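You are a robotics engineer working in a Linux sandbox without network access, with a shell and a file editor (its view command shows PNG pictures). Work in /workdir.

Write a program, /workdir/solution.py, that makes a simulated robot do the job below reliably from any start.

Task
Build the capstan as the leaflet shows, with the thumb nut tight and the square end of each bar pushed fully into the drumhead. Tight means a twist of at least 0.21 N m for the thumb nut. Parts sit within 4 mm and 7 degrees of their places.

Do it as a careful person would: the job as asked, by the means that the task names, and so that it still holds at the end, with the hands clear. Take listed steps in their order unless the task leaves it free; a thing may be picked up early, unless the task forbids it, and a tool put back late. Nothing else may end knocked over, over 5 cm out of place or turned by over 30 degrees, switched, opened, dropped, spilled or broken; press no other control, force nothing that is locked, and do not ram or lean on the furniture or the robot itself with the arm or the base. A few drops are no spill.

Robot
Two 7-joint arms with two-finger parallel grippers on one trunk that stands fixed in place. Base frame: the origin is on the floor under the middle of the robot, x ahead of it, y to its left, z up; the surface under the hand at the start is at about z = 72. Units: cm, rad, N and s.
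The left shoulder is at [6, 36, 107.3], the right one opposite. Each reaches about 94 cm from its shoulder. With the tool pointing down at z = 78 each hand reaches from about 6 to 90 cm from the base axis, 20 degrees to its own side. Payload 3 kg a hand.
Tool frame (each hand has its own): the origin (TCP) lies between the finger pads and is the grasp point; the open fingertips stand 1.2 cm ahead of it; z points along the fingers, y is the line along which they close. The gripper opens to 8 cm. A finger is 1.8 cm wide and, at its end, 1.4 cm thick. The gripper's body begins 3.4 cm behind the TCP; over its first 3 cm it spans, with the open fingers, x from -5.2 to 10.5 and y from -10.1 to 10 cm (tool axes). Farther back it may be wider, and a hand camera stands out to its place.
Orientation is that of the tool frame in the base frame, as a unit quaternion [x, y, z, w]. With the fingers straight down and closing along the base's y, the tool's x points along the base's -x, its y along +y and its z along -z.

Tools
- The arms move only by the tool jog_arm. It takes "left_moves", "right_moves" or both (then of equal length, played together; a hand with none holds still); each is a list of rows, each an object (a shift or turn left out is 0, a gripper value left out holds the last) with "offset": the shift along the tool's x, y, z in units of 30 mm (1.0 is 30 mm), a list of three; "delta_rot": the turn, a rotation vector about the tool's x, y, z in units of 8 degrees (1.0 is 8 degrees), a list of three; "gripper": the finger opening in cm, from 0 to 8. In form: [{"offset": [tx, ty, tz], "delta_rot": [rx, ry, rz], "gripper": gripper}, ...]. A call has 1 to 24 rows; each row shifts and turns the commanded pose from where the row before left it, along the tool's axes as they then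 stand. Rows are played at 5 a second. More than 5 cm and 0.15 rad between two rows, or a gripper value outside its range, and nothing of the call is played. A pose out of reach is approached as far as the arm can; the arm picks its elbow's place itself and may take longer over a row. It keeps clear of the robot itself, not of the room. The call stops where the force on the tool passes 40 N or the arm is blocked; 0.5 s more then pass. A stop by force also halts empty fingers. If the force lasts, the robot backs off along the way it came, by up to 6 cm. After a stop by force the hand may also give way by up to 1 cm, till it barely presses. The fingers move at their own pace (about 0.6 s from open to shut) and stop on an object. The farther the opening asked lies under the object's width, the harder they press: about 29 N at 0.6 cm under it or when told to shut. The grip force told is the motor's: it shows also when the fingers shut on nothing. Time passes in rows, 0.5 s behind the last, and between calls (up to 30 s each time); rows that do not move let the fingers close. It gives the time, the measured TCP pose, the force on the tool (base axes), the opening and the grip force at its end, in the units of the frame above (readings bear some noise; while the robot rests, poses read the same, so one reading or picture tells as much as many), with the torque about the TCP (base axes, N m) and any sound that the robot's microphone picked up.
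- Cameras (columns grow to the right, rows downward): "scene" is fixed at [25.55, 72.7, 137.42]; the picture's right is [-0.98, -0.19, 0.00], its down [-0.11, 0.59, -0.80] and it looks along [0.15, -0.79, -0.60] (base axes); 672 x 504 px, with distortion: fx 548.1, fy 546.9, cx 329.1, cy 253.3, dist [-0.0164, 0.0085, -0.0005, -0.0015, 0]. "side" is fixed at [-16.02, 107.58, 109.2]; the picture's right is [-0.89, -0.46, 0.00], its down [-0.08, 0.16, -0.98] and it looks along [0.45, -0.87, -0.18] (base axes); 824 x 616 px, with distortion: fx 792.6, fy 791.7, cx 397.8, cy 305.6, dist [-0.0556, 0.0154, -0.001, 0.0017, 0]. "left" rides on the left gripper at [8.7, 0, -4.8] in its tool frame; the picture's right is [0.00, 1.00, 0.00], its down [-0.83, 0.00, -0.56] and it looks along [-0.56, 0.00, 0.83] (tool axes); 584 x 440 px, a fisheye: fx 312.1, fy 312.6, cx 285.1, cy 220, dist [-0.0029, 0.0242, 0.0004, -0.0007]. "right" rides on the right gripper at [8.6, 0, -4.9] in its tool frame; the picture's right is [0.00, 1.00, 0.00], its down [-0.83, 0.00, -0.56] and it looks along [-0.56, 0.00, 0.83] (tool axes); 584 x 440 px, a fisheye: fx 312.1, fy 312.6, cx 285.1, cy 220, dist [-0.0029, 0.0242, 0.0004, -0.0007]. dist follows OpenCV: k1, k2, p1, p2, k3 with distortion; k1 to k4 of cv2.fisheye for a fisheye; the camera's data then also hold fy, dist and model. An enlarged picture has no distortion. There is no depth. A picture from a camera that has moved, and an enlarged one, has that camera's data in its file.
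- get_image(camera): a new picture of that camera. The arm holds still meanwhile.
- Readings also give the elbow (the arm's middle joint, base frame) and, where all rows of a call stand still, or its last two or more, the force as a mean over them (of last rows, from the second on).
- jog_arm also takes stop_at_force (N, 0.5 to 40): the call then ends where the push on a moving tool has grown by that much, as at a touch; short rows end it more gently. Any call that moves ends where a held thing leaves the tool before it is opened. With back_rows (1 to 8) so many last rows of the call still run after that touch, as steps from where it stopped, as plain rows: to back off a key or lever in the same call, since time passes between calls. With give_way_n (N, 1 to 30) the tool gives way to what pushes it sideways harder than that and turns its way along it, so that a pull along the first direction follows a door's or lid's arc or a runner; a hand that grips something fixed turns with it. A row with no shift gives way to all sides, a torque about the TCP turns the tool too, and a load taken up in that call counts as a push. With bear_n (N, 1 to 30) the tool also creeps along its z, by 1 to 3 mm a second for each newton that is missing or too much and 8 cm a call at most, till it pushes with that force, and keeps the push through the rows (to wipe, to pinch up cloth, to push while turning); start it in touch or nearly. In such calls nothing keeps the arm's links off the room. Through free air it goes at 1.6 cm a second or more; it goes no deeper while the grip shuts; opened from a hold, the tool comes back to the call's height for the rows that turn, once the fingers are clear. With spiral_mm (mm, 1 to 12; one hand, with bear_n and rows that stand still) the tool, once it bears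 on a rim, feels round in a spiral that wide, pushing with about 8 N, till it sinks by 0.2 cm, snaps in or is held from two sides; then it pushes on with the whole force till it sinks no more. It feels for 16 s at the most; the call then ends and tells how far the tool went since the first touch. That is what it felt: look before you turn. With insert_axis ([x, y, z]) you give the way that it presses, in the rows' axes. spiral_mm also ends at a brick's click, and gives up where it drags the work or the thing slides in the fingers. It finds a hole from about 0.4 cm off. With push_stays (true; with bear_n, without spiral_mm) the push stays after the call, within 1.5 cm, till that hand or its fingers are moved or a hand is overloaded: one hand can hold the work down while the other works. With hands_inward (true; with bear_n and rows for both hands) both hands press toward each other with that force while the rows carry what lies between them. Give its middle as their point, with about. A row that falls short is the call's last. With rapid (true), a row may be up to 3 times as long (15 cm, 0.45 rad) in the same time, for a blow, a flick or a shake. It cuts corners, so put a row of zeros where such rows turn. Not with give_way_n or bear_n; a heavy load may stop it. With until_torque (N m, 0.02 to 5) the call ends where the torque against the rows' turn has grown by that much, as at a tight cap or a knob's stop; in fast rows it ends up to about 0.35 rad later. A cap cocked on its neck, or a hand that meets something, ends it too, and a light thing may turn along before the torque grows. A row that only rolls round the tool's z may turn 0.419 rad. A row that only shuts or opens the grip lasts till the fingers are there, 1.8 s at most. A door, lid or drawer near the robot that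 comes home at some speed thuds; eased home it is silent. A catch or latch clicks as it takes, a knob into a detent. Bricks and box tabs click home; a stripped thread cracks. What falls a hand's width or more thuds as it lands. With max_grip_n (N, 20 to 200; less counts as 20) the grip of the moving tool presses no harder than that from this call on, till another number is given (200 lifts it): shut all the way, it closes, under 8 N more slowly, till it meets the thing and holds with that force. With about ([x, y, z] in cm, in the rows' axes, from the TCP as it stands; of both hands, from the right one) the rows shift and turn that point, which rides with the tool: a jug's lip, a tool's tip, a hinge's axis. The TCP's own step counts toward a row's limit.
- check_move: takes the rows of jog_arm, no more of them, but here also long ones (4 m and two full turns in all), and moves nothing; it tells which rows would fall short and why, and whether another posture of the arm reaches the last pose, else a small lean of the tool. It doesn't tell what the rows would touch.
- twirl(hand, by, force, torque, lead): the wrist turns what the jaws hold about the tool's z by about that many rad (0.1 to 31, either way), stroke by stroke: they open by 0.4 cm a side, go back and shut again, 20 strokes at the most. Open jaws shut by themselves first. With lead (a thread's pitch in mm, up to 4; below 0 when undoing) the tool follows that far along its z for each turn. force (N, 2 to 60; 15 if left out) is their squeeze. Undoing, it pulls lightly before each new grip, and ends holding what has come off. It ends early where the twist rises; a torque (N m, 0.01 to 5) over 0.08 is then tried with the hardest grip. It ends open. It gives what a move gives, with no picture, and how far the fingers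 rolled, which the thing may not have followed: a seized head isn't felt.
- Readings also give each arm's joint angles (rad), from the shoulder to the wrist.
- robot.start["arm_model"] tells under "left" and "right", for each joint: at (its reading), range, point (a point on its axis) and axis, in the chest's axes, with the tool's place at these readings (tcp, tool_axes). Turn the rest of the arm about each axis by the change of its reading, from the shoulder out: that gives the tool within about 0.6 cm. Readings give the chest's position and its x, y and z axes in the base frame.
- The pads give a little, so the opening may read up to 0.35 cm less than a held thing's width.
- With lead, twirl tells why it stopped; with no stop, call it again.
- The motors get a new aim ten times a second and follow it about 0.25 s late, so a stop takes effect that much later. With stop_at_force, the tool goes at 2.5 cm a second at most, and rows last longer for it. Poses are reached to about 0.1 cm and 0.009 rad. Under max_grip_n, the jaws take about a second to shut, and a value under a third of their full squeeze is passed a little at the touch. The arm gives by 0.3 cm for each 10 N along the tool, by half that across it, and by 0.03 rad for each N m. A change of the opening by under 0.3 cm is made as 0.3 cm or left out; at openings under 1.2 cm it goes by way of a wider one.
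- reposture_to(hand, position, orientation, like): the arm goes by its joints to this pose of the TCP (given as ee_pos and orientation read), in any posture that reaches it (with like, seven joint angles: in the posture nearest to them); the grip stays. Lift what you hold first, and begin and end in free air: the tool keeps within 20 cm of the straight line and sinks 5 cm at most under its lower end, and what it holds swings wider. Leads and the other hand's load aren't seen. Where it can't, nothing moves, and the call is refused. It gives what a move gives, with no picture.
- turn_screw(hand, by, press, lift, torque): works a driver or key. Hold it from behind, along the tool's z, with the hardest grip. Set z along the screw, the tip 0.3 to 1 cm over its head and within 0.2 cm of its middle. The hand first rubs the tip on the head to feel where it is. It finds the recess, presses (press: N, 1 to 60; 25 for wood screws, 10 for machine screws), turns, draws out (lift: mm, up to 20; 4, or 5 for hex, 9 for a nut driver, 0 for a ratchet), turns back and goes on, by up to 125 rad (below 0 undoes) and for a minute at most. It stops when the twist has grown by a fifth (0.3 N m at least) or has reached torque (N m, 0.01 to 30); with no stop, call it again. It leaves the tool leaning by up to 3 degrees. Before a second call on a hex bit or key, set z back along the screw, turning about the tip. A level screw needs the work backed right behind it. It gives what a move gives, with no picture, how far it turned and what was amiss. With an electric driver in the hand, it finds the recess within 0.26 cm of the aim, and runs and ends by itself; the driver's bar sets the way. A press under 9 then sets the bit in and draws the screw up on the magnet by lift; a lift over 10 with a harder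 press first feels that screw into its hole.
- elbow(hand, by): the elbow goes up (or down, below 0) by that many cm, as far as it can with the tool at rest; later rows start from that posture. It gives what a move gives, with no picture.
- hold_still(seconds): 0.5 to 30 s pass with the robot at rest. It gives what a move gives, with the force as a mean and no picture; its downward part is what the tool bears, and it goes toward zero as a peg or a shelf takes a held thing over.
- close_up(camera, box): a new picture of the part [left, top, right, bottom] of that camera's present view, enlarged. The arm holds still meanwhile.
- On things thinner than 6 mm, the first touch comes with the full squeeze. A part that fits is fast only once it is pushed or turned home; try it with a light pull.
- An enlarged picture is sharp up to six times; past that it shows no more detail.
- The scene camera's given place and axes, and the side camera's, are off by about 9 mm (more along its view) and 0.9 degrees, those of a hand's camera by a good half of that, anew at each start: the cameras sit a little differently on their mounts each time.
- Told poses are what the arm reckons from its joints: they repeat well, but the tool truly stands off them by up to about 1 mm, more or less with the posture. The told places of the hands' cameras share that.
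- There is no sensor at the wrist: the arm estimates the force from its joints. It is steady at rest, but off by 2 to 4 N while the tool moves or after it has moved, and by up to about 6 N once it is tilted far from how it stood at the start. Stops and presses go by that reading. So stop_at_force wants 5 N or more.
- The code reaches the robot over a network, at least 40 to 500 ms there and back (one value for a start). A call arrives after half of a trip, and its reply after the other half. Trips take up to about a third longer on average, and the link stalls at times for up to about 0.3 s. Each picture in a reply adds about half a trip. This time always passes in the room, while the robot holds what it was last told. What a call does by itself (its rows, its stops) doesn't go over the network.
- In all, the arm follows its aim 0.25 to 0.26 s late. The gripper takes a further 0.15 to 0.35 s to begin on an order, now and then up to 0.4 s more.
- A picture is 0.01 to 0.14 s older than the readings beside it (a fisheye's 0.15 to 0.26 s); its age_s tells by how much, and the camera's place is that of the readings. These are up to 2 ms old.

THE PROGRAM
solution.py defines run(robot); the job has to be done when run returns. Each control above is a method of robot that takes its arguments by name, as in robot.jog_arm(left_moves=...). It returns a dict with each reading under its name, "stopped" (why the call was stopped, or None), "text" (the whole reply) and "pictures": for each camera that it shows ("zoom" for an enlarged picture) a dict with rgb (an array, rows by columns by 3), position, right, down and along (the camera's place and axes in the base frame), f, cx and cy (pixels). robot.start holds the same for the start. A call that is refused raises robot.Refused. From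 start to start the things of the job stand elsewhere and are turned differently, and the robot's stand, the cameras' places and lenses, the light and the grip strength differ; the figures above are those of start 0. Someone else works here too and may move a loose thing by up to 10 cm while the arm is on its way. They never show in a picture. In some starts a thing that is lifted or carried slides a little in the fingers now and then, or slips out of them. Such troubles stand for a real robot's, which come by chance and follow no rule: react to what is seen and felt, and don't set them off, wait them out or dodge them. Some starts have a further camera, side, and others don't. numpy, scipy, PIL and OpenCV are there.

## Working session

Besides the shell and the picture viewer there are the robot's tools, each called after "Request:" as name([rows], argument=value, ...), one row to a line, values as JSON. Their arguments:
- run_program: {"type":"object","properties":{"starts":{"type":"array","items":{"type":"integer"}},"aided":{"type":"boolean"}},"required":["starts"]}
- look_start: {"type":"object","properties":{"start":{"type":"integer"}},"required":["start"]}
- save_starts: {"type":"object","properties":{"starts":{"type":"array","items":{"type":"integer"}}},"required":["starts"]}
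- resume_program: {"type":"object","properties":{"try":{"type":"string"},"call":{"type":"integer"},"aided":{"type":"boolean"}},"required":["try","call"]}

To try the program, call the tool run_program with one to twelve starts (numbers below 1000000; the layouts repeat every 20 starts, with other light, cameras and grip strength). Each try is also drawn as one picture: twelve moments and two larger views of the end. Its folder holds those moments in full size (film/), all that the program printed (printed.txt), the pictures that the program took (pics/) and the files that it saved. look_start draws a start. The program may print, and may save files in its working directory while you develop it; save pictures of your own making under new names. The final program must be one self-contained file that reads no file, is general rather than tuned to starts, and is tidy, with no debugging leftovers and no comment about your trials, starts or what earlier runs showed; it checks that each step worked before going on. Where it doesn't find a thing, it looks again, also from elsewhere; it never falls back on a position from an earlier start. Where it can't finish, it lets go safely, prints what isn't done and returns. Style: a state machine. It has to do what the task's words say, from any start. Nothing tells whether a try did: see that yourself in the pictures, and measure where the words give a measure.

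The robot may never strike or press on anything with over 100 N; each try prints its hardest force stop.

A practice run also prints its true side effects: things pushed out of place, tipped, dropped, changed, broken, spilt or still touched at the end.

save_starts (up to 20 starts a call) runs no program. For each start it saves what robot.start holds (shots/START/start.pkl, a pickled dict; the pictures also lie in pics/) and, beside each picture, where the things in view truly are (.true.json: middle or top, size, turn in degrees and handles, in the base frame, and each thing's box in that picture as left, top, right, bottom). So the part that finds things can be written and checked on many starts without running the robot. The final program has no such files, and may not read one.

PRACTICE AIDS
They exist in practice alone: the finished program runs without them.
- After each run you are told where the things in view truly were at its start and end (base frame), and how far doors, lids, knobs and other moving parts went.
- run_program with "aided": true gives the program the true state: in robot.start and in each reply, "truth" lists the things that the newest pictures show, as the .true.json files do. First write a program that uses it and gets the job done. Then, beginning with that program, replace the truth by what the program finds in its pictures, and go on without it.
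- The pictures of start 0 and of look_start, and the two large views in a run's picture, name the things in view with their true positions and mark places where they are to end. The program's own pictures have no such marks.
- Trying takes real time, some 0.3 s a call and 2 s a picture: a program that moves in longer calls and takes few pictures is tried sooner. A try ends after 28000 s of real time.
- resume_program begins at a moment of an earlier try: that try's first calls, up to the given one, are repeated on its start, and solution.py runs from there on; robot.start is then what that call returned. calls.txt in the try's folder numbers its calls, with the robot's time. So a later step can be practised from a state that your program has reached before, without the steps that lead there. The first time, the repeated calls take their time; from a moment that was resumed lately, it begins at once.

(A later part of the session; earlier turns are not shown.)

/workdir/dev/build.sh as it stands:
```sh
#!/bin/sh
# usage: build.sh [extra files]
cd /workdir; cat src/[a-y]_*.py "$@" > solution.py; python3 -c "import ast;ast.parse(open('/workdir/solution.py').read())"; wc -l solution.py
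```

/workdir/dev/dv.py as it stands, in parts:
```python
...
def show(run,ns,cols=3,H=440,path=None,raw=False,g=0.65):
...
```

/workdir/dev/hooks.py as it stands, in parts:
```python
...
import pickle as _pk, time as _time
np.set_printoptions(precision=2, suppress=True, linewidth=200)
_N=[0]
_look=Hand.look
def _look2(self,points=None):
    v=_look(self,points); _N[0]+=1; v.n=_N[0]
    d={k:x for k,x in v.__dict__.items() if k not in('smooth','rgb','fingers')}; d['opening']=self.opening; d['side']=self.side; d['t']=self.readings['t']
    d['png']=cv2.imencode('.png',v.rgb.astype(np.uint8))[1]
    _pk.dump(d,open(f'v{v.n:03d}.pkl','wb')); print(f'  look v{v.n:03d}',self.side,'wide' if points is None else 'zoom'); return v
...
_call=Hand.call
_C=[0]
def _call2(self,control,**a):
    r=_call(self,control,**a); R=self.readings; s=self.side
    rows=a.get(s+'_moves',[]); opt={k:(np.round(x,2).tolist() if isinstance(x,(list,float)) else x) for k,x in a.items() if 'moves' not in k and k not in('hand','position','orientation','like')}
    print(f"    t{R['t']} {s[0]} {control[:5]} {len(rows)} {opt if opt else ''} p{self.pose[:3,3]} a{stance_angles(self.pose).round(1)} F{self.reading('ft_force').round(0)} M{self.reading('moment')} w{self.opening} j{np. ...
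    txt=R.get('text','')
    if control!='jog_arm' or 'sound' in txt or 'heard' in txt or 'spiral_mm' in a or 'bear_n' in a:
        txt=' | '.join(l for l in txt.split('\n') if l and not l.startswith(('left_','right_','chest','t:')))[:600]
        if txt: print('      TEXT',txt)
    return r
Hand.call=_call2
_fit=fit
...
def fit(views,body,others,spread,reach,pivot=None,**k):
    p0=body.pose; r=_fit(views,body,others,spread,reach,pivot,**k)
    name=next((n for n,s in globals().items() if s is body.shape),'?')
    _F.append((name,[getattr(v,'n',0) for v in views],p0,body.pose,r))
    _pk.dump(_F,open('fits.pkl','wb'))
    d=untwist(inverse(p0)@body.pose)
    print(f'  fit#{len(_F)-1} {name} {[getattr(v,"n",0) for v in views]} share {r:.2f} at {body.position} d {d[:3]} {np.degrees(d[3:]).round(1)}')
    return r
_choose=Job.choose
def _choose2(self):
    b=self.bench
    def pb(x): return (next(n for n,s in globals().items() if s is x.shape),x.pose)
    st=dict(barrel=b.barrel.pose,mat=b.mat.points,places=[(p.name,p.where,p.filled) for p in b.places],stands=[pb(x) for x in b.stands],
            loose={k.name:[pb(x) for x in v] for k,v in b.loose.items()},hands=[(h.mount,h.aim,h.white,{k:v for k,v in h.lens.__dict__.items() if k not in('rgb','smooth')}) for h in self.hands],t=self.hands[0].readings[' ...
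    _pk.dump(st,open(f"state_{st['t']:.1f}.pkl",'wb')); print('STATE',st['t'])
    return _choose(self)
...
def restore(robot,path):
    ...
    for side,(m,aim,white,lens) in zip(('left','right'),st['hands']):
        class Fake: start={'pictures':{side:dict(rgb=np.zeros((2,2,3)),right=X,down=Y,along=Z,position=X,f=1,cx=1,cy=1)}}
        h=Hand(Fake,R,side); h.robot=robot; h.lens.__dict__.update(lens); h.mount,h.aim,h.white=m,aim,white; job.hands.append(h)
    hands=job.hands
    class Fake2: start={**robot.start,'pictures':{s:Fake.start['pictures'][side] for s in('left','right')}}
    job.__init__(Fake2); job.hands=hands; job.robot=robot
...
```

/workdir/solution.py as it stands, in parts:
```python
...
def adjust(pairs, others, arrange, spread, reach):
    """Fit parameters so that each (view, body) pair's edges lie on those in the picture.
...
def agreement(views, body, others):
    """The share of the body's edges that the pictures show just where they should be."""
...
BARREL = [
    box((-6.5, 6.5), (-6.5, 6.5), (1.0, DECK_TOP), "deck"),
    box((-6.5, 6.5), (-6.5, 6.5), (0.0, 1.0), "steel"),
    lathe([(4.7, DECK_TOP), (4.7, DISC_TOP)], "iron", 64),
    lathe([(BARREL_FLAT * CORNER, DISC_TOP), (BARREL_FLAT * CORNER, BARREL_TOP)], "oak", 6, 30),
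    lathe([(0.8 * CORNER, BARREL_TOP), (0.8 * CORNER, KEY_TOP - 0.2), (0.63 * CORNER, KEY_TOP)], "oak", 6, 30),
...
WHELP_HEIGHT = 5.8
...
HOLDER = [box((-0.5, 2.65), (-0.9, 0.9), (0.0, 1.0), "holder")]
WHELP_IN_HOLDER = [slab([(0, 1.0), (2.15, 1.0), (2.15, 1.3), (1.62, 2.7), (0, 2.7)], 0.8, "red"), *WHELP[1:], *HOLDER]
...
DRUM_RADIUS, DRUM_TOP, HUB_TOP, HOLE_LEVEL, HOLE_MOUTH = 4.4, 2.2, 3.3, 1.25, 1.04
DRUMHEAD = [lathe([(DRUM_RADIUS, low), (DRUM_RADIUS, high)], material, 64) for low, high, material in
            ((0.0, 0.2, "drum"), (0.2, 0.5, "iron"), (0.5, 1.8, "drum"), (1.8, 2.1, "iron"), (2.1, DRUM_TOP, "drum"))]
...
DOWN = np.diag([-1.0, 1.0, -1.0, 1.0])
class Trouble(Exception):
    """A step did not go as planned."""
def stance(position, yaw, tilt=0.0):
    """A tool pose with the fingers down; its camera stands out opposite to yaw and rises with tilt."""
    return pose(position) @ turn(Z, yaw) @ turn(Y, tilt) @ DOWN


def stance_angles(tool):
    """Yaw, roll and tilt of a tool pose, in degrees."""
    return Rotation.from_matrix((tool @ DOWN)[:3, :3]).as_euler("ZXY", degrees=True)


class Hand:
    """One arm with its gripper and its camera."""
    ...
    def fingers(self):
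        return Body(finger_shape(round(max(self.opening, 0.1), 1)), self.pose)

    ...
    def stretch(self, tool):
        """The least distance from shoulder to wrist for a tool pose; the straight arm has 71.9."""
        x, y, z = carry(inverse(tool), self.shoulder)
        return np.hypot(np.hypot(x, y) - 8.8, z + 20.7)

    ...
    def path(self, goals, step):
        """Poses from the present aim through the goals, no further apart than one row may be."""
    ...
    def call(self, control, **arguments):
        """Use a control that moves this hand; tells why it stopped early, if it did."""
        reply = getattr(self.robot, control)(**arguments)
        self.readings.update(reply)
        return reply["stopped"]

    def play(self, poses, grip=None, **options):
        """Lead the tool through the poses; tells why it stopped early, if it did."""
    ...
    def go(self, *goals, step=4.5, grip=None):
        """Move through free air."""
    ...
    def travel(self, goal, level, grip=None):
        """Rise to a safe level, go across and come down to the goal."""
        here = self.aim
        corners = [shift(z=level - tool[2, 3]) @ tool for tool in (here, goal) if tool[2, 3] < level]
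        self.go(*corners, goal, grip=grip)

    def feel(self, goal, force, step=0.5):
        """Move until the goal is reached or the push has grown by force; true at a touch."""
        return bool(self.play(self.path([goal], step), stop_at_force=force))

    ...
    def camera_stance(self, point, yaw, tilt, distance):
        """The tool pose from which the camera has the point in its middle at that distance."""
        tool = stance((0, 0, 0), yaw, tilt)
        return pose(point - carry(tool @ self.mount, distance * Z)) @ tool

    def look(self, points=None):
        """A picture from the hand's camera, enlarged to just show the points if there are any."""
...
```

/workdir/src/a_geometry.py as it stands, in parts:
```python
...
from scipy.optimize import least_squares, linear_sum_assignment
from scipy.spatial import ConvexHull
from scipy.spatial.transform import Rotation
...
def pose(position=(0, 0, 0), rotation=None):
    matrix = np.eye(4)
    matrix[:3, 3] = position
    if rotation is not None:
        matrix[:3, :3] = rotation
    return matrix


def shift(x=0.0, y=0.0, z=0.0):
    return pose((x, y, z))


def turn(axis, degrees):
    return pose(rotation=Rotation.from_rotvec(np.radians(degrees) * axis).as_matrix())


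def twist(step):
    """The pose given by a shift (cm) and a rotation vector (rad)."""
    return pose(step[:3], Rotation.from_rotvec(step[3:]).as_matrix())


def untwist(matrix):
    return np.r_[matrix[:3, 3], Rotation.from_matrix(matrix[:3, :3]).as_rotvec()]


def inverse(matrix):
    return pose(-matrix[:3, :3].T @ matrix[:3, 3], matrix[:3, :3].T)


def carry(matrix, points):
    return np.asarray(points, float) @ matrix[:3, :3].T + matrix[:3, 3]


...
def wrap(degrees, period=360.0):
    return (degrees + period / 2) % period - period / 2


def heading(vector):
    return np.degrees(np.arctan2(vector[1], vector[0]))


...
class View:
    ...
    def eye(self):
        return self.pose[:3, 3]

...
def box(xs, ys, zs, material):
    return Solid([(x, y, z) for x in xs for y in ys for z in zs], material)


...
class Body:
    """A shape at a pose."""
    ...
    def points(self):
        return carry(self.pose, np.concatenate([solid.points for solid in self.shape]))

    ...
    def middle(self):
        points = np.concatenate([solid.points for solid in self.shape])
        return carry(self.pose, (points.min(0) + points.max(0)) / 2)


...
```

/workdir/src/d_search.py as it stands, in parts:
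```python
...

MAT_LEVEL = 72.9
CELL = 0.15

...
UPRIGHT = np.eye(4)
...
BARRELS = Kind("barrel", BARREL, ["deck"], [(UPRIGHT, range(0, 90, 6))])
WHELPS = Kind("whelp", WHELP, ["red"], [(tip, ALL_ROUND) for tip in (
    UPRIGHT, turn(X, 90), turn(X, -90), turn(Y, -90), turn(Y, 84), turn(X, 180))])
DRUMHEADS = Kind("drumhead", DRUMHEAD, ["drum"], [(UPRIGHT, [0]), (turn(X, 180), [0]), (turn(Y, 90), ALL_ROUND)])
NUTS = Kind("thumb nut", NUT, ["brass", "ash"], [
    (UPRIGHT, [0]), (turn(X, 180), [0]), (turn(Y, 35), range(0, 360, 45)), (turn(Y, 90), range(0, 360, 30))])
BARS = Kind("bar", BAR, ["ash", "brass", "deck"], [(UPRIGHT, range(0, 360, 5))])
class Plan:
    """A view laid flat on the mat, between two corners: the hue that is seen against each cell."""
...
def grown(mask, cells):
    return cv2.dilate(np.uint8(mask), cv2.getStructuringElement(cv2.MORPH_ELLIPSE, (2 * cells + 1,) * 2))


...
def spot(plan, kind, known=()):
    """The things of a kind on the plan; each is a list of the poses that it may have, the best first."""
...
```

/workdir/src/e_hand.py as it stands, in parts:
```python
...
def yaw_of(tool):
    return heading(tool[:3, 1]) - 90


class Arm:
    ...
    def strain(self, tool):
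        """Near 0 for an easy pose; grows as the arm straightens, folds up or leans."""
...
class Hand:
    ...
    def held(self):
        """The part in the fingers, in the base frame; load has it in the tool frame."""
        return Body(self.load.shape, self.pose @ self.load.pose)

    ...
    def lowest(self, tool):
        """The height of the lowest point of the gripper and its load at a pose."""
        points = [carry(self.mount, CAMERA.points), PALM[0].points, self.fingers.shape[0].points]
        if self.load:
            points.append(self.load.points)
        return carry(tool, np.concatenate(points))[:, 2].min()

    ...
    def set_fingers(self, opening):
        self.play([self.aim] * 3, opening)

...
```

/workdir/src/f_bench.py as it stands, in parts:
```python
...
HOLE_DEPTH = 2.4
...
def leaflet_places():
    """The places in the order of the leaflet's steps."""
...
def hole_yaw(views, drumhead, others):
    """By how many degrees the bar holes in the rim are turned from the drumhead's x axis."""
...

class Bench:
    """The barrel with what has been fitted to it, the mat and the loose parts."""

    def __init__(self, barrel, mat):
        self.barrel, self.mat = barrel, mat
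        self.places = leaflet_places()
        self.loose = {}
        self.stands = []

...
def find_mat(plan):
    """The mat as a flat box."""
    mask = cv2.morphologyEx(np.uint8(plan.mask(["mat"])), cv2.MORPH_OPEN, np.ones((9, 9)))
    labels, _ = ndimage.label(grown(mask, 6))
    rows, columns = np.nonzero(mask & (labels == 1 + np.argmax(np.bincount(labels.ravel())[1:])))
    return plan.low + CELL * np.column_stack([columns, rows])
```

```bash
cd /workdir && python3 - <<'EOF'
p='/workdir/src/f_bench.py'; s=open(p).read()
i=s.index("class Bench:")
s=s[:i]+'''def find_mat(views):
    """The mat as a flat box."""
    cells = []
    for view in views:
        plan = Plan(view, (20, -60), (100, 60))
        mask = cv2.morphologyEx(np.uint8(plan.mask(["mat"])), cv2.MORPH_OPEN, np.ones((9, 9)))
        labels, count = ndimage.label(grown(mask, 6))
        if count:
            rows, columns = np.nonzero(mask & (labels == 1 + np.argmax(np.bincount(labels.ravel())[1:])))
            cells.append(plan.low + CELL * np.column_stack([columns, rows]))
    if not cells:
        raise Trouble("the mat is not in view")
    low, high = np.concatenate(cells).min(0), np.concatenate(cells).max(0)
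    return Body([box(*zip(low, high), (TABLE_LEVEL, MAT_LEVEL), "mat")], np.eye(4))


class Bench:
    """The barrel with what has been fitted to it, the mat and the loose parts."""

    def __init__(self, barrel, mat):
        self.barrel, self.mat = barrel, mat
        self.low, self.high = mat.points[:, :2].min(0), mat.points[:, :2].max(0)
        self.places = leaflet_places()
        self.loose = {kind: [] for kind in (DRUMHEADS, WHELPS, BARS, NUTS)}
        self.stands = []

    def seat(self, place):
        return self.barrel.pose @ place.where

    def built(self, but=None):
        fitted = [place for place in self.places if place.filled and place is not but]
        return [self.barrel] + [Body(place.kind.shape, self.seat(place)) for place in fitted]

    def things(self, but=None):
        """All that stands on the mat, except for one loose part."""
        loose = [body for bodies in self.loose.values() for body in bodies if body is not but]
        return self.built() + self.stands + loose

    def plan(self, view, middle=None, reach=0.0):
        """The view laid flat over the mat and the table round it, or over a square of that."""
        low, high = self.low - (4.5, 12), self.high + (2, 12)
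        if middle is not None:
            low, high = np.maximum(low, middle[:2] - reach), np.minimum(high, middle[:2] + reach)
        return Plan(view, low, high)

    def take_stock(self, views):
        """Note the loose parts that the views show."""
        plans = [self.plan(view) for view in views]
        for bodies in self.loose.values():
            bodies.clear()
        for kind, bodies in self.loose.items():
            if all(place.filled for place in self.places if place.kind is kind):
                continue
            sighted = [(np.linalg.norm(guesses[0].middle - plan.eye), guesses[0])
                       for plan in plans for guesses in spot(plan, kind, self.things())]
            for _, body in sorted(sighted, key=lambda sighting: sighting[0]):
                if all(np.linalg.norm(body.middle - other.middle) > 3 for other in bodies):
                    bodies.append(body)
'''
open(p,'w').write(s)
p='/workdir/src/d_search.py'; s=open(p).read()
s=s.replace("MAT_LEVEL = 72.9\n","TABLE_LEVEL, MAT_LEVEL = 72.0, 72.9\n")
open(p,'w').write(s)
EOF
cat > src/g_grips.py <<'EOF'


# ----------------------------------------------------------------------------
# Ways to hold the parts
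# ----------------------------------------------------------------------------

class Grip:
    """The tool's pose in the part's frame, the width between the pads and how little the grip is liked."""

    def __init__(self, tool, width, cost=0.0):
        self.tool, self.width, self.cost = tool, width, cost


SPARE_OPENING = 1.4

# Grips with which a part can be put in its place.
FITTING_GRIPS = {
    WHELPS: [Grip(stance((1.17, 0, WHELP_HEIGHT), 180, -6), 0.8)],
    DRUMHEADS: [Grip(stance((0, 0, DRUM_TOP + 1.4 + abs(tilt) / 140), yaw, tilt), 4.2, abs(tilt) / 15)
                for yaw in range(30, 360, 60) for tilt in (0, 15, -15)],
    NUTS: [Grip(stance((0, 0, 1.45), yaw), 2.7) for yaw in range(0, 360, 15)],
    BARS: [Grip(stance((3.9, 0, height), 180, tilt), 0.8, cost)
           for height, tilt, cost in ((0.37, 0, 0.0), (0.92, 0, 0.3), (0.7, 8, 0.6), (1.0, 8, 0.8))],
}

# Further grips, to move a part to where it can be taken better.
MOVING_GRIPS = {
    WHELPS: [],
    DRUMHEADS: [],
    NUTS: [],
    BARS: [Grip(stance((3.4, 0, 0.92), 0), 0.8, 0.4)],
}


def hindrance(hand, bench, tool, width, others):
    """How awkward it is to stand at a pose with the fingers open round a width."""
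    opening = width + SPARE_OPENING
    if tool[2, 2] > -0.5 or hand.lowest(tool) < TABLE_LEVEL + 0.07 or hand.room(tool, opening, [bench.mat]) < 0.07:
        return OUT_OF_REACH
    room = hand.room(tool, opening, others)
    return OUT_OF_REACH if room < 0.05 else 1 - room + hand.arm.strain(tool)


def easiest_turn(hand, seat, place, hold):
    """Of the yaws that a part may have in its place, the one that points the tool away from the shoulder."""
    bearing = hand.arm.bearing(seat[:3, 3])
    return min(place.turns, key=lambda yaw: abs(wrap(yaw_of(seat @ turn(Z, yaw) @ inverse(hold)) - bearing)))


def fitting_strain(hand, bench, place, grip):
    """How awkward it is to bring a part to its place in that grip."""
    seat = bench.seat(place) @ shift(HOLE_DEPTH + 0.6 if place.kind is BARS else 0)
    return hand.arm.strain(seat @ turn(Z, easiest_turn(hand, seat, place, inverse(grip.tool))) @ grip.tool)


def best_fitting(hands, bench, place, part, others):
    """(cost, hand, grip) of the best way to take a part and put it straight in its place."""
    ways = []
    for hand in hands:
        for grip in FITTING_GRIPS[place.kind]:
            tool = part.pose @ grip.tool
            cost = grip.cost + hindrance(hand, bench, tool, grip.width, others)
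            if cost < OUT_OF_REACH:
                cost += abs(wrap(yaw_of(tool) - hand.arm.bearing(part.position))) / 400 + hand.arm.stretch(tool) / 200
                cost += fitting_strain(hand, bench, place, grip)
            ways.append((cost, hand, grip))
    return min(ways, key=lambda way: way[0])


def free_spot(bench, kind, others):
    """A point on the mat, near the robot and the barrel, with room for a part and the fingers."""
    margin = kind.radius + 1.5
    spots = np.stack(np.meshgrid(*(np.arange(a + margin, b - margin) for a, b in zip(bench.low, bench.high))), -1)
    spots = spots.reshape(-1, 2)
    taken = np.concatenate([carry(body.pose, solid.wire)[:, :2] for body in others for solid in body.shape])
    room = cKDTree(taken).query(spots)[0] - kind.radius
    return spots[np.argmax(np.minimum(room, 4.0) - 0.05 * np.linalg.norm(spots - (45, 0), axis=1))]


def best_move(hands, bench, place, part, others):
    """(hand, grip, rest) to set a part down upright where it can be taken for fitting; None if there is no way."""
    kind = place.kind
    where = shift(*free_spot(bench, kind, others), MAT_LEVEL)
    rests = [where @ turn(Z, yaw) @ kind.rests[0] for yaw in range(0, 360, 30)]
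    rests = [(best_fitting(hands, bench, place, Body(kind.shape, rest), others)[0], rest) for rest in rests]
    takes = [(grip.cost + hindrance(hand, bench, part.pose @ grip.tool, grip.width, others), hand, grip)
             for hand in hands for grip in FITTING_GRIPS[kind] + MOVING_GRIPS[kind]]
    best, way = OUT_OF_REACH, None
    for take, hand, grip in sorted(takes, key=lambda item: item[0]):
        for fitting, rest in sorted(rests, key=lambda item: item[0]):
            if take + fitting < best:
                cost = take + fitting + hindrance(hand, bench, rest @ grip.tool, grip.width, others)
                if cost < best:
                    best, way = cost - 0.2, (hand, grip, rest)
    return way
EOF
sed -i 's/^from scipy.spatial import ConvexHull/from scipy.spatial import ConvexHull, cKDTree/' src/a_geometry.py
cat > src/h_job.py <<'EOF'


# ----------------------------------------------------------------------------
# The job
# ----------------------------------------------------------------------------

class State(Enum):
    FIND_BARREL = auto()
    CALIBRATE = auto()
    SURVEY = auto()
    CHOOSE = auto()
    MEASURE = auto()
    GRASP = auto()
    SET_DOWN = auto()
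    SEAT_WHELP = auto()
    SEAT_DRUMHEAD = auto()
    START_NUT = auto()
    TIGHTEN_NUT = auto()
    PUSH_BAR = auto()
    CHECK = auto()
    RECOVER = auto()
    FINISH = auto()


FITTING_STATES = {WHELPS: State.SEAT_WHELP, DRUMHEADS: State.SEAT_DRUMHEAD, NUTS: State.START_NUT, BARS: State.PUSH_BAR}
LOOKOUTS = ((0, 0, 25), (-8, -6, 25), (6, 6, 10), (-8, 6, 10), (6, -6, 25))
WORTH_A_MOVE = 3.0
MOST_TROUBLES = 6


class Job:
    """The state machine; each state is the method of its name and returns the next state."""

    def __init__(self, robot):
        readings = dict(robot.start)
        self.hands = [Hand(robot, readings, side) for side in ("left", "right")]
        self.hand = self.hands[0]
        self.bench = self.place = self.part = self.grip = self.rest = None
        self.views, self.letdowns = [], []
        self.troubles = self.overviews = 0

    def run(self, state=State.FIND_BARREL):
        while state is not None:
            try:
                state = getattr(self, state.name.lower())()
            except Trouble as trouble:
                print(f"{state.name}: {trouble}")
                self.troubles += 1
                state = State.RECOVER

    # ---- moving and looking ----

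    @staticmethod
    def park(hand):
        corner = stance((34, 36 * hand.arm.sign, 106), 0)
        if np.linalg.norm((hand.pose - corner)[:3, 3]) > 2:
            hand.travel(corner)

    def use(self, hand):
        self.hand = hand
        self.park(next(other for other in self.hands if other is not hand))
        return hand

    def overview(self, x, y):
        """A wide picture from each hand; each new call takes them from somewhere else."""
        ahead, aside, tilt = LOOKOUTS[self.overviews % len(LOOKOUTS)]
        self.overviews += 1
        for hand in sorted(self.hands, key=lambda hand: hand.arm.sign * hand.pose[1, 3]):
            hand.travel(stance((x + ahead, y + aside + 19 * hand.arm.sign, 106), 0, tilt))
        return [hand.look() for hand in self.hands]

    def look_at(self, point, swerve, radius):
        """An enlarged picture of a point, taken from swerve degrees beside the arm's own direction."""
        hand = self.hand
        yaw = hand.arm.bearing(point) + swerve * hand.arm.sign
        tools = [(abs(more) / 30 + abs(tilt + 8) / 30, hand.camera_stance(point, yaw + more, tilt, 24))
                 for tilt in (-8, 8, 25) for more in (0, 20, -20, -40)]
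        _, tool = min(tools, key=lambda item: item[0] + 4 * hand.arm.strain(item[1]))
        hand.travel(tool, opening=8)
        return hand.look(point + radius * np.r_[np.eye(3), -np.eye(3)])

    # ---- getting to know the bench ----

    def find_barrel(self):
        views = self.overview(54, 0)
        mat = find_mat(views)
        low, high = mat.points[:, :2].min(0), mat.points[:, :2].max(0)
        found = [(fit([view], guesses[0], [view.fingers], (1, 1, 0.3, 0, 0, 5), 1.5), guesses[0])
                 for view in views for guesses in spot(Plan(view, low - 4, high + 4), BARRELS)]
        share, barrel = max(found, key=lambda item: item[0], default=(0, None))
        if share < 0.5:
            raise Trouble("the barrel is not in view")
        self.bench = Bench(barrel, mat)
        self.overviews = 0
        return State.CALIBRATE

    def calibrate(self):
        """Find how each camera truly sits on its hand, from pictures all round the barrel."""
        barrel = self.bench.barrel
        for hand in self.hands[::-1]:
            self.use(hand)
            point = barrel.position + 3 * Z
            views = []
            for yaw, tilt in ((80, -8), (80, 25), (0, 25), (0, -8), (-80, -8), (-80, 25), (-160, 20), (-160, 0)):
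                tool = hand.camera_stance(point, hand.arm.bearing(point) + yaw * hand.arm.sign, tilt, 25)
                if hand.arm.strain(tool) < 1.5 and len(views) < 6:
                    hand.travel(tool)
                    views.append(hand.look(barrel.points))
            for reach in (1.5, 0.3):
                mount, place = hand.mount, barrel.pose

                def arrange(values):
                    hand.mount, barrel.pose = mount @ twist(values[:6]), place @ twist(values[6:])
                    for view in views:
                        view.pose = view.tool @ hand.mount

                spread = (0.5, 0.5, 0.5, 0.01, 0.01, 0.01, 0.7, 0.7, 0.5, 0.002, 0.002, 0.03)
                share = adjust([(view, barrel) for view in views], [], arrange, spread, reach)
                barrel.pose = max((barrel.pose, barrel.pose @ turn(Z, 90)), key=lambda place: agreement(
                    views, Body(BARREL[3:4], place), [Body(BARREL[:3], place)]))
            print("calibrated", hand.side, len(views), share, hand.mount[:3, 3], barrel.position, heading(barrel.pose[:3, 0]))
        return State.SURVEY

    def survey(self):
        x, y, _ = self.bench.mat.middle
        self.bench.take_stock(self.overview(x, y))
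        for kind, bodies in self.bench.loose.items():
            print(kind.name, [(b.middle.round(1).tolist(), round(heading(b.pose[:3, 0])), round(float(b.pose[2, 2]), 1)) for b in bodies])
        return State.CHOOSE

    # ---- taking a part ----

    def choose(self):
        """Pick the next place of the leaflet, a part for it and the hand that looks at that part."""
        bench = self.bench
        empty = [place for place in bench.places if not place.filled]
        if not empty:
            return State.FINISH
        kind = empty[0].kind
        places, parts = [place for place in empty if place.kind is kind], bench.loose[kind]
        if not parts:
            if self.overviews > 2 * len(LOOKOUTS):
                return State.FINISH
            return State.SURVEY
        grip = FITTING_GRIPS[kind][0]
        puts = np.array([[fitting_strain(hand, bench, place, grip) for place in places] for hand in self.hands])
        takes = np.array([[np.exp(hand.arm.stretch(stance(part.middle, 0)) / 8 - 8) for part in parts] for hand in self.hands])
        costs = np.minimum(puts[:, :, None] + takes[:, None, :], 2 * WORTH_A_MOVE + takes[:, None, :])
        doubts = [sum(np.linalg.norm(part.middle - point) < 2.5 for point in self.letdowns) for part in parts]
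        pairs = zip(*linear_sum_assignment(costs.min(0) + 10 * np.array(doubts)))
        row, column = min(pairs, key=lambda pair: 100 * doubts[pair[1]] + np.linalg.norm(parts[pair[1]].middle - bench.barrel.position))
        self.place, self.part = places[row], parts[column]
        self.use(self.hands[np.argmin(takes[:, column])])
        print("CHOSE", self.place.name, round(heading(bench.seat(self.place)[:3, 0])), self.hand.side, self.part.middle)
        return State.MEASURE

    def measure(self):
        """Find the chosen part's pose from two sides."""
        bench, part, kind = self.bench, self.part, self.place.kind
        others, point = bench.things(but=part), part.middle
        self.views, sightings = [], []
        for swerve in (0, 75):
            view = self.look_at(point, swerve, kind.radius + 2.5)
            sighted = [guesses for guesses in spot(bench.plan(view, point, 12), kind, bench.built())
                       if np.linalg.norm((guesses[0].middle - point)[:2]) < 3]
            if not sighted:
                return self.forget_part()
            self.views.append(view)
            sightings.append(min(sighted, key=lambda guesses: np.linalg.norm(guesses[0].middle - point)))
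            point = sightings[0][0].middle
        guesses = sightings[0] + sightings[1]
        guesses += [Body(WHELP_IN_HOLDER, guess.pose) for guess in guesses if kind is WHELPS and guess.pose[2, 2] > 0.9]
        shares = [fit(self.views, guess, others, (0.7, 0.7, 0.7, 3, 3, 8), 0.8, pivot=pose(guess.middle)) for guess in guesses]
        best = guesses[np.argmax(shares)]
        if max(shares) < 0.4:
            return self.forget_part()
        part.pose, part.shape = best.pose, best.shape
        if kind is DRUMHEADS:
            yaw, strength = hole_yaw(self.views, part, others)
            print("holes", yaw, strength)
            part.pose = part.pose @ turn(Z, yaw)
        if kind is BARS:
            part.pose = max((part.pose @ turn(X, roll) for roll in range(0, 360, 90)), key=lambda place: place[2, 2])
        print("measured", max(shares), part.position, heading(part.pose[:3, 0]), part.pose[:3, 2], best.shape is WHELP_IN_HOLDER)
        return State.GRASP

    def forget_part(self):
        print("no", self.place.kind.name, "at", self.part.middle)
        self.letdowns.append(self.part.middle)
        self.bench.loose[self.place.kind].remove(self.part)
        return State.CHOOSE

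    def grasp(self):
        """Take the part so that it can be fitted, or else so that it can be set down better."""
        bench, part, kind = self.bench, self.part, self.place.kind
        others = bench.things(but=part)
        cost, hand, grip = best_fitting(self.hands, bench, self.place, part, others)
        self.rest = None
        move = best_move(self.hands, bench, self.place, part, others) if cost > WORTH_A_MOVE + 2 * getattr(part, "moves", 0) else None
        print("way", cost, hand.side, untwist(grip.tool), move and (move[0].side, untwist(move[2])))
        if move:
            hand, grip, self.rest = move
        elif cost >= OUT_OF_REACH:
            raise Trouble(f"the {kind.name} cannot be taken as it lies")
        self.grip = grip
        self.use(hand)
        hand.travel(part.pose @ grip.tool @ shift(z=-3.5), opening=min(8.0, grip.width + 3.5))
        view = hand.look(part.points)
        around = [view.fingers, *others]
        fit([view, *self.views], part, around, (0.2, 0.2, 0.2, 2, 2, 2), 0.3)
        if fit([view], part, around, (0.08, 0.08, 0.03, 0.1, 0.1, 0.1), 0.2) < 0.3:
            raise Trouble(f"the {kind.name} is no longer where it was")
        tool = part.pose @ grip.tool
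        hand.go(tool @ shift(z=-2.2), opening=grip.width + SPARE_OPENING)
        if hand.feel(tool, 10):
            raise Trouble("the fingers met something")
        load = Body(kind.shape, inverse(hand.pose) @ part.pose)
        if part.shape is WHELP_IN_HOLDER:
            bench.stands.append(Body(HOLDER, part.pose))
        print("hold planned", untwist(grip.tool @ load.pose))
        hand.set_fingers(0)
        if abs(hand.opening - grip.width) > 0.3:
            raise Trouble(f"the fingers missed the {kind.name}")
        hand.load = load
        bench.loose[kind].remove(part)
        hand.go(shift(z=2) @ hand.aim, step=1.0)
        return State.SET_DOWN if move else FITTING_STATES[kind]

    # ---- putting it in its place ----

    def sight_load(self, points):
        """Measure how the part sits in the fingers, in a picture that also shows the points."""
        hand = self.hand
        part = hand.held
        view = hand.look(np.r_[part.points, points])
        share = fit([view], part, [view.fingers, *self.bench.built()], (0.15, 0.04, 0.15, 0.5, 2, 0.7), 0.4, pivot=view.tool)
        if share < 0.3:
            raise Trouble("the part is not seen in the fingers")
        hand.load.pose = inverse(view.tool) @ part.pose
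        print("hold seen", untwist(self.grip.tool @ hand.load.pose))
        return view

    def sight_barrel(self, view):
        around = [view.fingers, *self.bench.built(), *([self.hand.held] if self.hand.load else [])]
        if fit([view], self.bench.barrel, around, (0.3, 0.3, 0.15, 0.2, 0.2, 1), 0.5) < 0.4:
            raise Trouble("the barrel is no longer where it was")

    def tool_for(self, offset, yaw=0):
        """The tool pose that has the held part at an offset from its place."""
        return self.bench.seat(self.place) @ offset @ turn(Z, yaw) @ inverse(self.hand.load.pose)

    def gap(self):
        """Where the held part is, in the frame of its place."""
        return carry(inverse(self.bench.seat(self.place)), self.hand.held.position)

    def insert(self, goal, out, yaw=0):
        """Push the held part in against the way out; where it catches, feel round for the opening."""
        hand = self.hand
        for force in (10, 14):
            hand.feel(self.tool_for(goal, yaw), force, 0.2)
            print("felt", self.gap())
            if self.gap() @ out < 0.25:
                return
        axis = -(inverse(hand.pose) @ self.bench.seat(self.place))[:3, :3] @ out
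        hand.play([hand.aim] * 3, bear_n=12, spiral_mm=3, insert_axis=axis.tolist())
        print("spiral", self.gap())
        if self.gap() @ out > 0.25:
            raise Trouble(f"the {self.place.kind.name} does not go in")

    def let_go(self, spare):
        hand = self.hand
        hand.load = None
        hand.set_fingers(hand.opening + spare)
        hand.go(hand.aim @ shift(z=-2.5), step=1.0)

    def set_down(self):
        hand, bench, kind = self.hand, self.bench, self.place.kind
        hand.travel(shift(z=2) @ self.rest @ inverse(hand.load.pose))
        self.sight_load(hand.held.points)
        tool = self.rest @ inverse(hand.load.pose)
        hand.go(shift(z=0.6) @ tool, step=1.0)
        hand.feel(tool, 6, 0.15)
        part = hand.held
        part.moves = getattr(self.part, "moves", 0) + 1
        bench.loose[kind].append(part)
        self.let_go(SPARE_OPENING)
        self.part = part
        return State.MEASURE

    def seat_whelp(self):
        hand = self.hand
        hand.travel(self.tool_for(shift(1.0, 0, 2.0)))
        self.sight_barrel(self.sight_load(carry(self.bench.seat(self.place), [(5, 6, 0), (5, -6, 0), (6, 0, -1.6)])))
        hand.go(self.tool_for(shift(-0.02, 0, 1.6)), step=0.6)
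        print("above", self.gap())
        self.insert(shift(-0.02), Z)
        self.let_go(0.65)
        return State.CHECK

    def seat_drumhead(self):
        hand, bench = self.hand, self.bench
        yaw = easiest_turn(hand, bench.seat(self.place), self.place, hand.load.pose)
        hand.travel(shift(z=5.0) @ self.tool_for(UPRIGHT, yaw) @ turn(Z, 0) @ shift(-7))
        view = self.sight_load(bench.barrel.points)
        self.sight_barrel(view)
        turned, strength = hole_yaw([view], hand.held, [])
        print("holes", turned, strength)
        hand.load.pose = hand.load.pose @ turn(Z, turned)
        hand.go(self.tool_for(shift(z=5.0), yaw), self.tool_for(shift(z=4.4), yaw), step=2.0)
        print("above", self.gap())
        self.insert(UPRIGHT, Z, yaw)
        self.let_go(1.8)
        return State.CHECK

    def start_nut(self):
        hand, bench = self.hand, self.bench
        yaw = easiest_turn(hand, bench.seat(self.place), self.place, hand.load.pose)
        hand.travel(self.tool_for(shift(z=3.5), yaw) @ shift(-3))
        self.sight_barrel(self.sight_load(bench.barrel.points))
        hand.go(self.tool_for(shift(z=2.0), yaw), self.tool_for(shift(z=1.1), yaw), step=1.5)
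        print("above", self.gap())
        hand.feel(self.tool_for(UPRIGHT, yaw), 6, 0.15)
        print("touch", self.gap())
        return State.TIGHTEN_NUT

    def tighten_nut(self):
        hand = self.hand
        for _ in range(4):
            hand.call("twirl", hand=hand.side, by=16, force=25, torque=0.28, lead=1.25)
            print("twirled", self.gap())
            if "twist" in hand.readings["text"]:
                break
        hand.set_fingers(0)
        for _ in range(3):
            hand.play(hand.path([hand.aim @ turn(Z, 10)], 0.5) + [hand.aim @ turn(Z, 10)] * 3)
        self.let_go(1.5)
        return State.CHECK

    def push_bar(self):
        hand, bench = self.hand, self.bench
        hand.travel(min((self.tool_for(shift(HOLE_DEPTH + 1.0, aside, 7.0)) for aside in (2.2, -2.2)), key=hand.arm.stretch))
        seat = next(place for place in bench.places if place.kind is DRUMHEADS)
        view = self.sight_load(Body(DRUMHEAD, bench.seat(seat)).points)
        self.sight_barrel(view)
        drum = Body(DRUMHEAD, bench.seat(seat))
        around = [view.fingers, hand.held, *bench.built(but=seat)]
        fit([view], drum, around, (0.1, 0.1, 0.05, 0.2, 0.2, 0), 0.3)
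        turned, strength = hole_yaw([view], drum, around)
        print("holes", turned, strength)
        where = self.place.where
        self.place.where = inverse(bench.barrel.pose) @ drum.pose @ turn(Z, turned) @ inverse(seat.where) @ where
        hand.go(*(self.tool_for(shift(HOLE_DEPTH + out, 0, up)) for out, up in ((0.8, 3.0), (0.8, 0), (0.4, 0))), step=2.0)
        print("before", self.gap())
        hand.feel(self.tool_for(shift(-0.15)), 6, 0.2)
        print("pushed", self.gap())
        if self.gap()[0] > 0.15:
            hand.feel(self.tool_for(shift(-0.15)), 8, 0.2)
            print("pushed", self.gap())
        if self.gap()[0] > 0.3:
            raise Trouble("the bar does not go in")
        self.let_go(1.0)
        return State.CHECK

    def check(self):
        """See that the part stays in its place once it has been let go."""
        hand, bench, place = self.hand, self.bench, self.place
        hand.go(hand.aim @ shift(z=-3.0), opening=min(8.0, hand.opening + 3))
        part = Body(place.kind.shape, bench.seat(place))
        view = hand.look(np.r_[part.points, bench.barrel.points])
        around = [view.fingers, part, *bench.built()]
        fit([view], bench.barrel, around, (0.3, 0.3, 0.15, 0.2, 0.2, 1), 0.5)
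        part.pose = bench.seat(place)
        share = fit([view], part, around, (0.15, 0.15, 0.15, 2, 2, 2), 0.4)
        print("CHECK", place.name, share, untwist(inverse(bench.seat(place)) @ part.pose))
        place.filled = True
        self.troubles = self.overviews = 0
        return State.CHOOSE

    def recover(self):
        hand = self.hand
        hand.look()
        if self.troubles > 2 or self.bench is None:
            return None
        if hand.load and hand.opening > self.grip.width - 0.4:
            return None
        hand.load = None
        hand.set_fingers(hand.opening + 1)
        hand.go(shift(z=4) @ hand.aim)
        self.survey()
        return State.CHOOSE

    def finish(self):
        for hand in self.hands:
            self.park(hand)
        return None


def run(robot):
    Job(robot).run()
EOF
python3 - <<'EOF'
p='/workdir/dev/hooks.py'; s=open(p).read()
s=s.replace("np.set_printoptions(","def stance_angles(tool): return Rotation.from_matrix((tool @ DOWN)[:3, :3]).as_euler('ZXY', degrees=True)\nnp.set_printoptions(",1)
s=s.replace("if control!='jog_arm' or","if control not in('jog_arm','reposture_to') or")
s=s.replace("return r\nHand.call=_call2","return r\nHand.call=_call2")
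s=s.replace("_N=[0]","_N=[0]; _T0=_time.time()")
s=s.replace("print('STATE',st['t'])","print('STATE',st['t'],'call',_C[0],'real',round(_time.time()-_T0),'cpu',round(_time.process_time()))")
s=s.replace("v=_look(self,points); _N[0]+=1;","v=_look(self,points); _C[0]+=1; _N[0]+=1;").replace("    r=_call(self,control,**a);","    r=_call(self,control,**a); _C[0]+=1;").replace("_C=[0]\n","").replace("_N=[0];","_N=[0]; _C=[0];")
s=s.replace("class Fake: start={'pictures'","class Fake: start={**robot.start,'arm_model':st['arm'],'pictures'").replace("class Fake2: start={**robot.start,","class Fake2: start={**robot.start,'arm_model':st['arm'],")
s=s.replace("st=dict(barrel=","st=dict(arm=_ARM[0],barrel=")
s=s.replace("_choose=Job.choose","_ARM=[None]; _ainit=Arm.__init__\ndef _ainit2(self,start,side): _ARM[0]=start['arm_model']; _ainit(self,start,side)\nArm.__init__=_ainit2\n_choose=Job.choose")
open(p,'w').write(s)
EOF
dev/build.sh dev/hooks.py && python3 -c "import solution" && python3 -m pyflakes solution.py 2>/dev/null | head
```

```text
1514 solution.py
```

Request:
run_program(starts=[1])

```text
start 1: the program ran to its end; ended at 580 s after 366 calls; force stops 0; side effects: capstan nut is still touched; picture: runs/024_start1/film.png
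truly, at the start (base frame, cm): capstan whelp middle [65.5, 23.5, 75.8], turned -90.0 degrees; capstan whelp middle [65.5, 29.0, 75.8], turned -90.0 degrees; capstan whelp middle [59.5, 23.5, 75.8], turned -90.0 degrees; capstan whelp middle [59.5, 29.0, 75.8], turned -90.0 degrees; capstan whelp middle [53.5, 23.5, 75.8], turned -90.0 degrees; capstan whelp middle [53.5, 29.0, 75.8], turned -90.0 degrees; drumhead middle [43.9, 13.9, 74.5], turned 53.0 degrees; capstan bar middle [66.5, -19.0, 74.1], turned -90.0 degrees; capstan bar middle [62.3, -19.0, 74.1], turned -90.0 degrees; capstan bar middle [58.1, -19.0, 74.1], turned -90.0 degrees; capstan bar middle [53.9, -19.0, 74.1], turned -90.0 degrees; capstan bar middle [49.7, -19.0, 74.1], turned -90.0 degrees; capstan bar middle [45.5, -19.0, 74.1], turned -90.0 degrees; thumb nut middle [53.3, 15.0, 73.8], turned -27.0 degrees; capstan leaflet middle [86.5, 3.1, 85.3], turned -87.0 degrees; capstan barrel middle [59.0, 5.0, 78.7], turned -90.0 degrees
truly, at the end (base frame, cm): capstan whelp middle [56.4, 3.6, 77.4], turned -150.0 degrees; capstan whelp middle [56.4, 6.5, 77.4], turned 150.0 degrees; capstan whelp middle [59.0, 7.9, 77.4], turned 90.0 degrees; capstan whelp middle [59.0, 2.1, 77.4], turned -90.0 degrees; capstan whelp middle [61.6, 6.5, 77.4], turned 30.0 degrees; capstan whelp middle [61.5, 3.5, 77.4], turned -30.0 degrees; drumhead middle [59.0, 5.0, 82.1], turned 30.0 degrees; capstan bar middle [66.5, -19.0, 74.1], turned -90.0 degrees; capstan bar middle [62.3, -19.0, 74.1], turned -90.0 degrees; capstan bar middle [58.1, -19.0, 74.1], turned -90.0 degrees; capstan bar middle [53.9, -19.0, 74.1], turned -90.0 degrees; capstan bar middle [49.7, -19.0, 74.1], turned -90.0 degrees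; capstan bar middle [45.5, -19.0, 74.1], turned -90.0 degrees; thumb nut middle [61.0, 2.8, 88.4], turned -30.0 degrees; capstan barrel middle [59.0, 5.0, 78.7], turned -90.0 degrees; capstan board middle [56.0, 5.0, 72.9], turned -90.0 degrees
105, 106] share 0.18 at [53.2  14.45 73.13] d [ 0.2  -0.04 -0.29] [-0.3  0.6  0.4]
  fit#310 NUT [105, 106] share 0.45 at [53.33 14.99 72.8 ] d [-0.08 -0.11 -0.1 ] [-0.4 -1.2  3. ]
  fit#311 NUT [105, 106] share 0.13 at [52.25 15.52 73.93] d [ 0.37  0.1  -0.16] [-3.  -0.5  0.3]
  fit#312 NUT [105, 106] share 0.11 at [52.8  14.97 73.12] d [ 0.21  0.14 -0.29] [ 0.5 -0.4 -0.8]
  fit#313 NUT [105, 106] share 0.17 at [52.95 15.46 72.96] d [ 0.23  0.3  -0.47] [ 2.1  0.7 -1.8]
  fit#314 NUT [105, 106] share 0.20 at [53.62 14.65 73.02] d [ 0.31 -0.2  -0.33] [-2.3 -1.   2.5]
measured 0.4482758620689655 [53.33 14.99 72.8 ] 2.5795503109889104 [-0.02  0.01  1.  ] False
way 0.527211287887318 left [0.   0.   1.45 1.2  2.9  0.  ] None
    t565.2 l jog_a 2  p[48.25  9.57 89.19] a[51.5  0.3 -7.9] F[ 1.  2. -1.] M[-0.28  0.15  0.09] w6.21 j[34 9 0 138 -14 34 96] 
    t568.7 l repos 0  p[53.25 15.01 89.15] a[-42.4   0.7  -0.9] F[-0.  2. -1.] M[-0.26  0.06 -0.01] w6.21 j[23 11 1 135 -1 33 -18] 
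    t570.1 l jog_a 4  p[53.21 14.98 77.79] a[-42.3   0.3  -1.4] F[ 0.  0. -1.] M[-0.11 -0.06  0.06] w6.21 j[23 27 1 133 -1 18 -18] 
  look v107 left zoom
  fit#315 NUT [107, 105, 106] share 0.37 at [53.31 15.   72.57] d [-0.02  0.01 -0.24] [0.4 1.  0.7]
  fit#316 NUT [107] share 0.52 at [53.31 15.   72.57] d [-0.  0.  0.] [0. 0. 0.]
    t572.1 l jog_a 2  p[53.33 14.92 76.25] a[-41.8  -0.1  -0.5] F[ 1.  2. -1.] M[-0.36  0.13  0.04] w4.1 j[23 30 1 132 -1 18 -17] 
    t573.6 l jog_a 5 {'stop_at_force': 10} p[53.29 14.97 74.13] a[-41.8  -0.1  -0.5] F[1. 1. 1.] M[ 0.    0.24 -0.04] w4.1 j[23 33 1 131 -1 16 -17] 
hold planned [ 0.01  0.04 -0.11  0.01  0.    0.  ]
    t575.0 l jog_a 2  p[53.28 14.92 74.13] a[-41.8  -0.1  -0.5] F[ 0. -0.  1.] M[ 0.    0.24 -0.02] w2.66 j[23 33 1 131 -1 16 -17] 
    t576.2 l jog_a 3  p[53.35 14.92 76.01] a[-41.8  -0.1  -0.5] F[ 1.  2. -3.] M[-0.48  0.25 -0.04] w2.66 j[23 30 1 132 -1 18 -17] 
    t577.5 l jog_a 4  p[53.31 14.91 89.46] a[-41.8   0.   -0.4] F[ 1.  2. -2.] M[-0.33  0.06  0.02] w2.66 j[22 11 2 134 -1 35 -18] 
    t579.1 l repos 0  p[61.16  2.75 89.54] a[-45.3  -0.1  -0.3] F[-0.  0. -2.] M[-0.22  0.1   0.19] w2.66 j[30 28 2 106 -1 45 -14] 
    t580.1 l jog_a 2  p[61.06  2.75 88.7 ] a[-45.2  -0.1  -0.3] F[ 1.  0. -1.] M[-0.09  0.09 -0.09] w2.66 j[30 29 2 106 -1 44 -14] 
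  look v108 left zoom
  fit#317 NUT [108] share 0.22 at [61.07  2.77 87.16] d [-0.01 -0.01  0.03] [-0.  -0.1 -0. ]
START_NUT: the part is not seen in the fingers
  look v109 left wide
```

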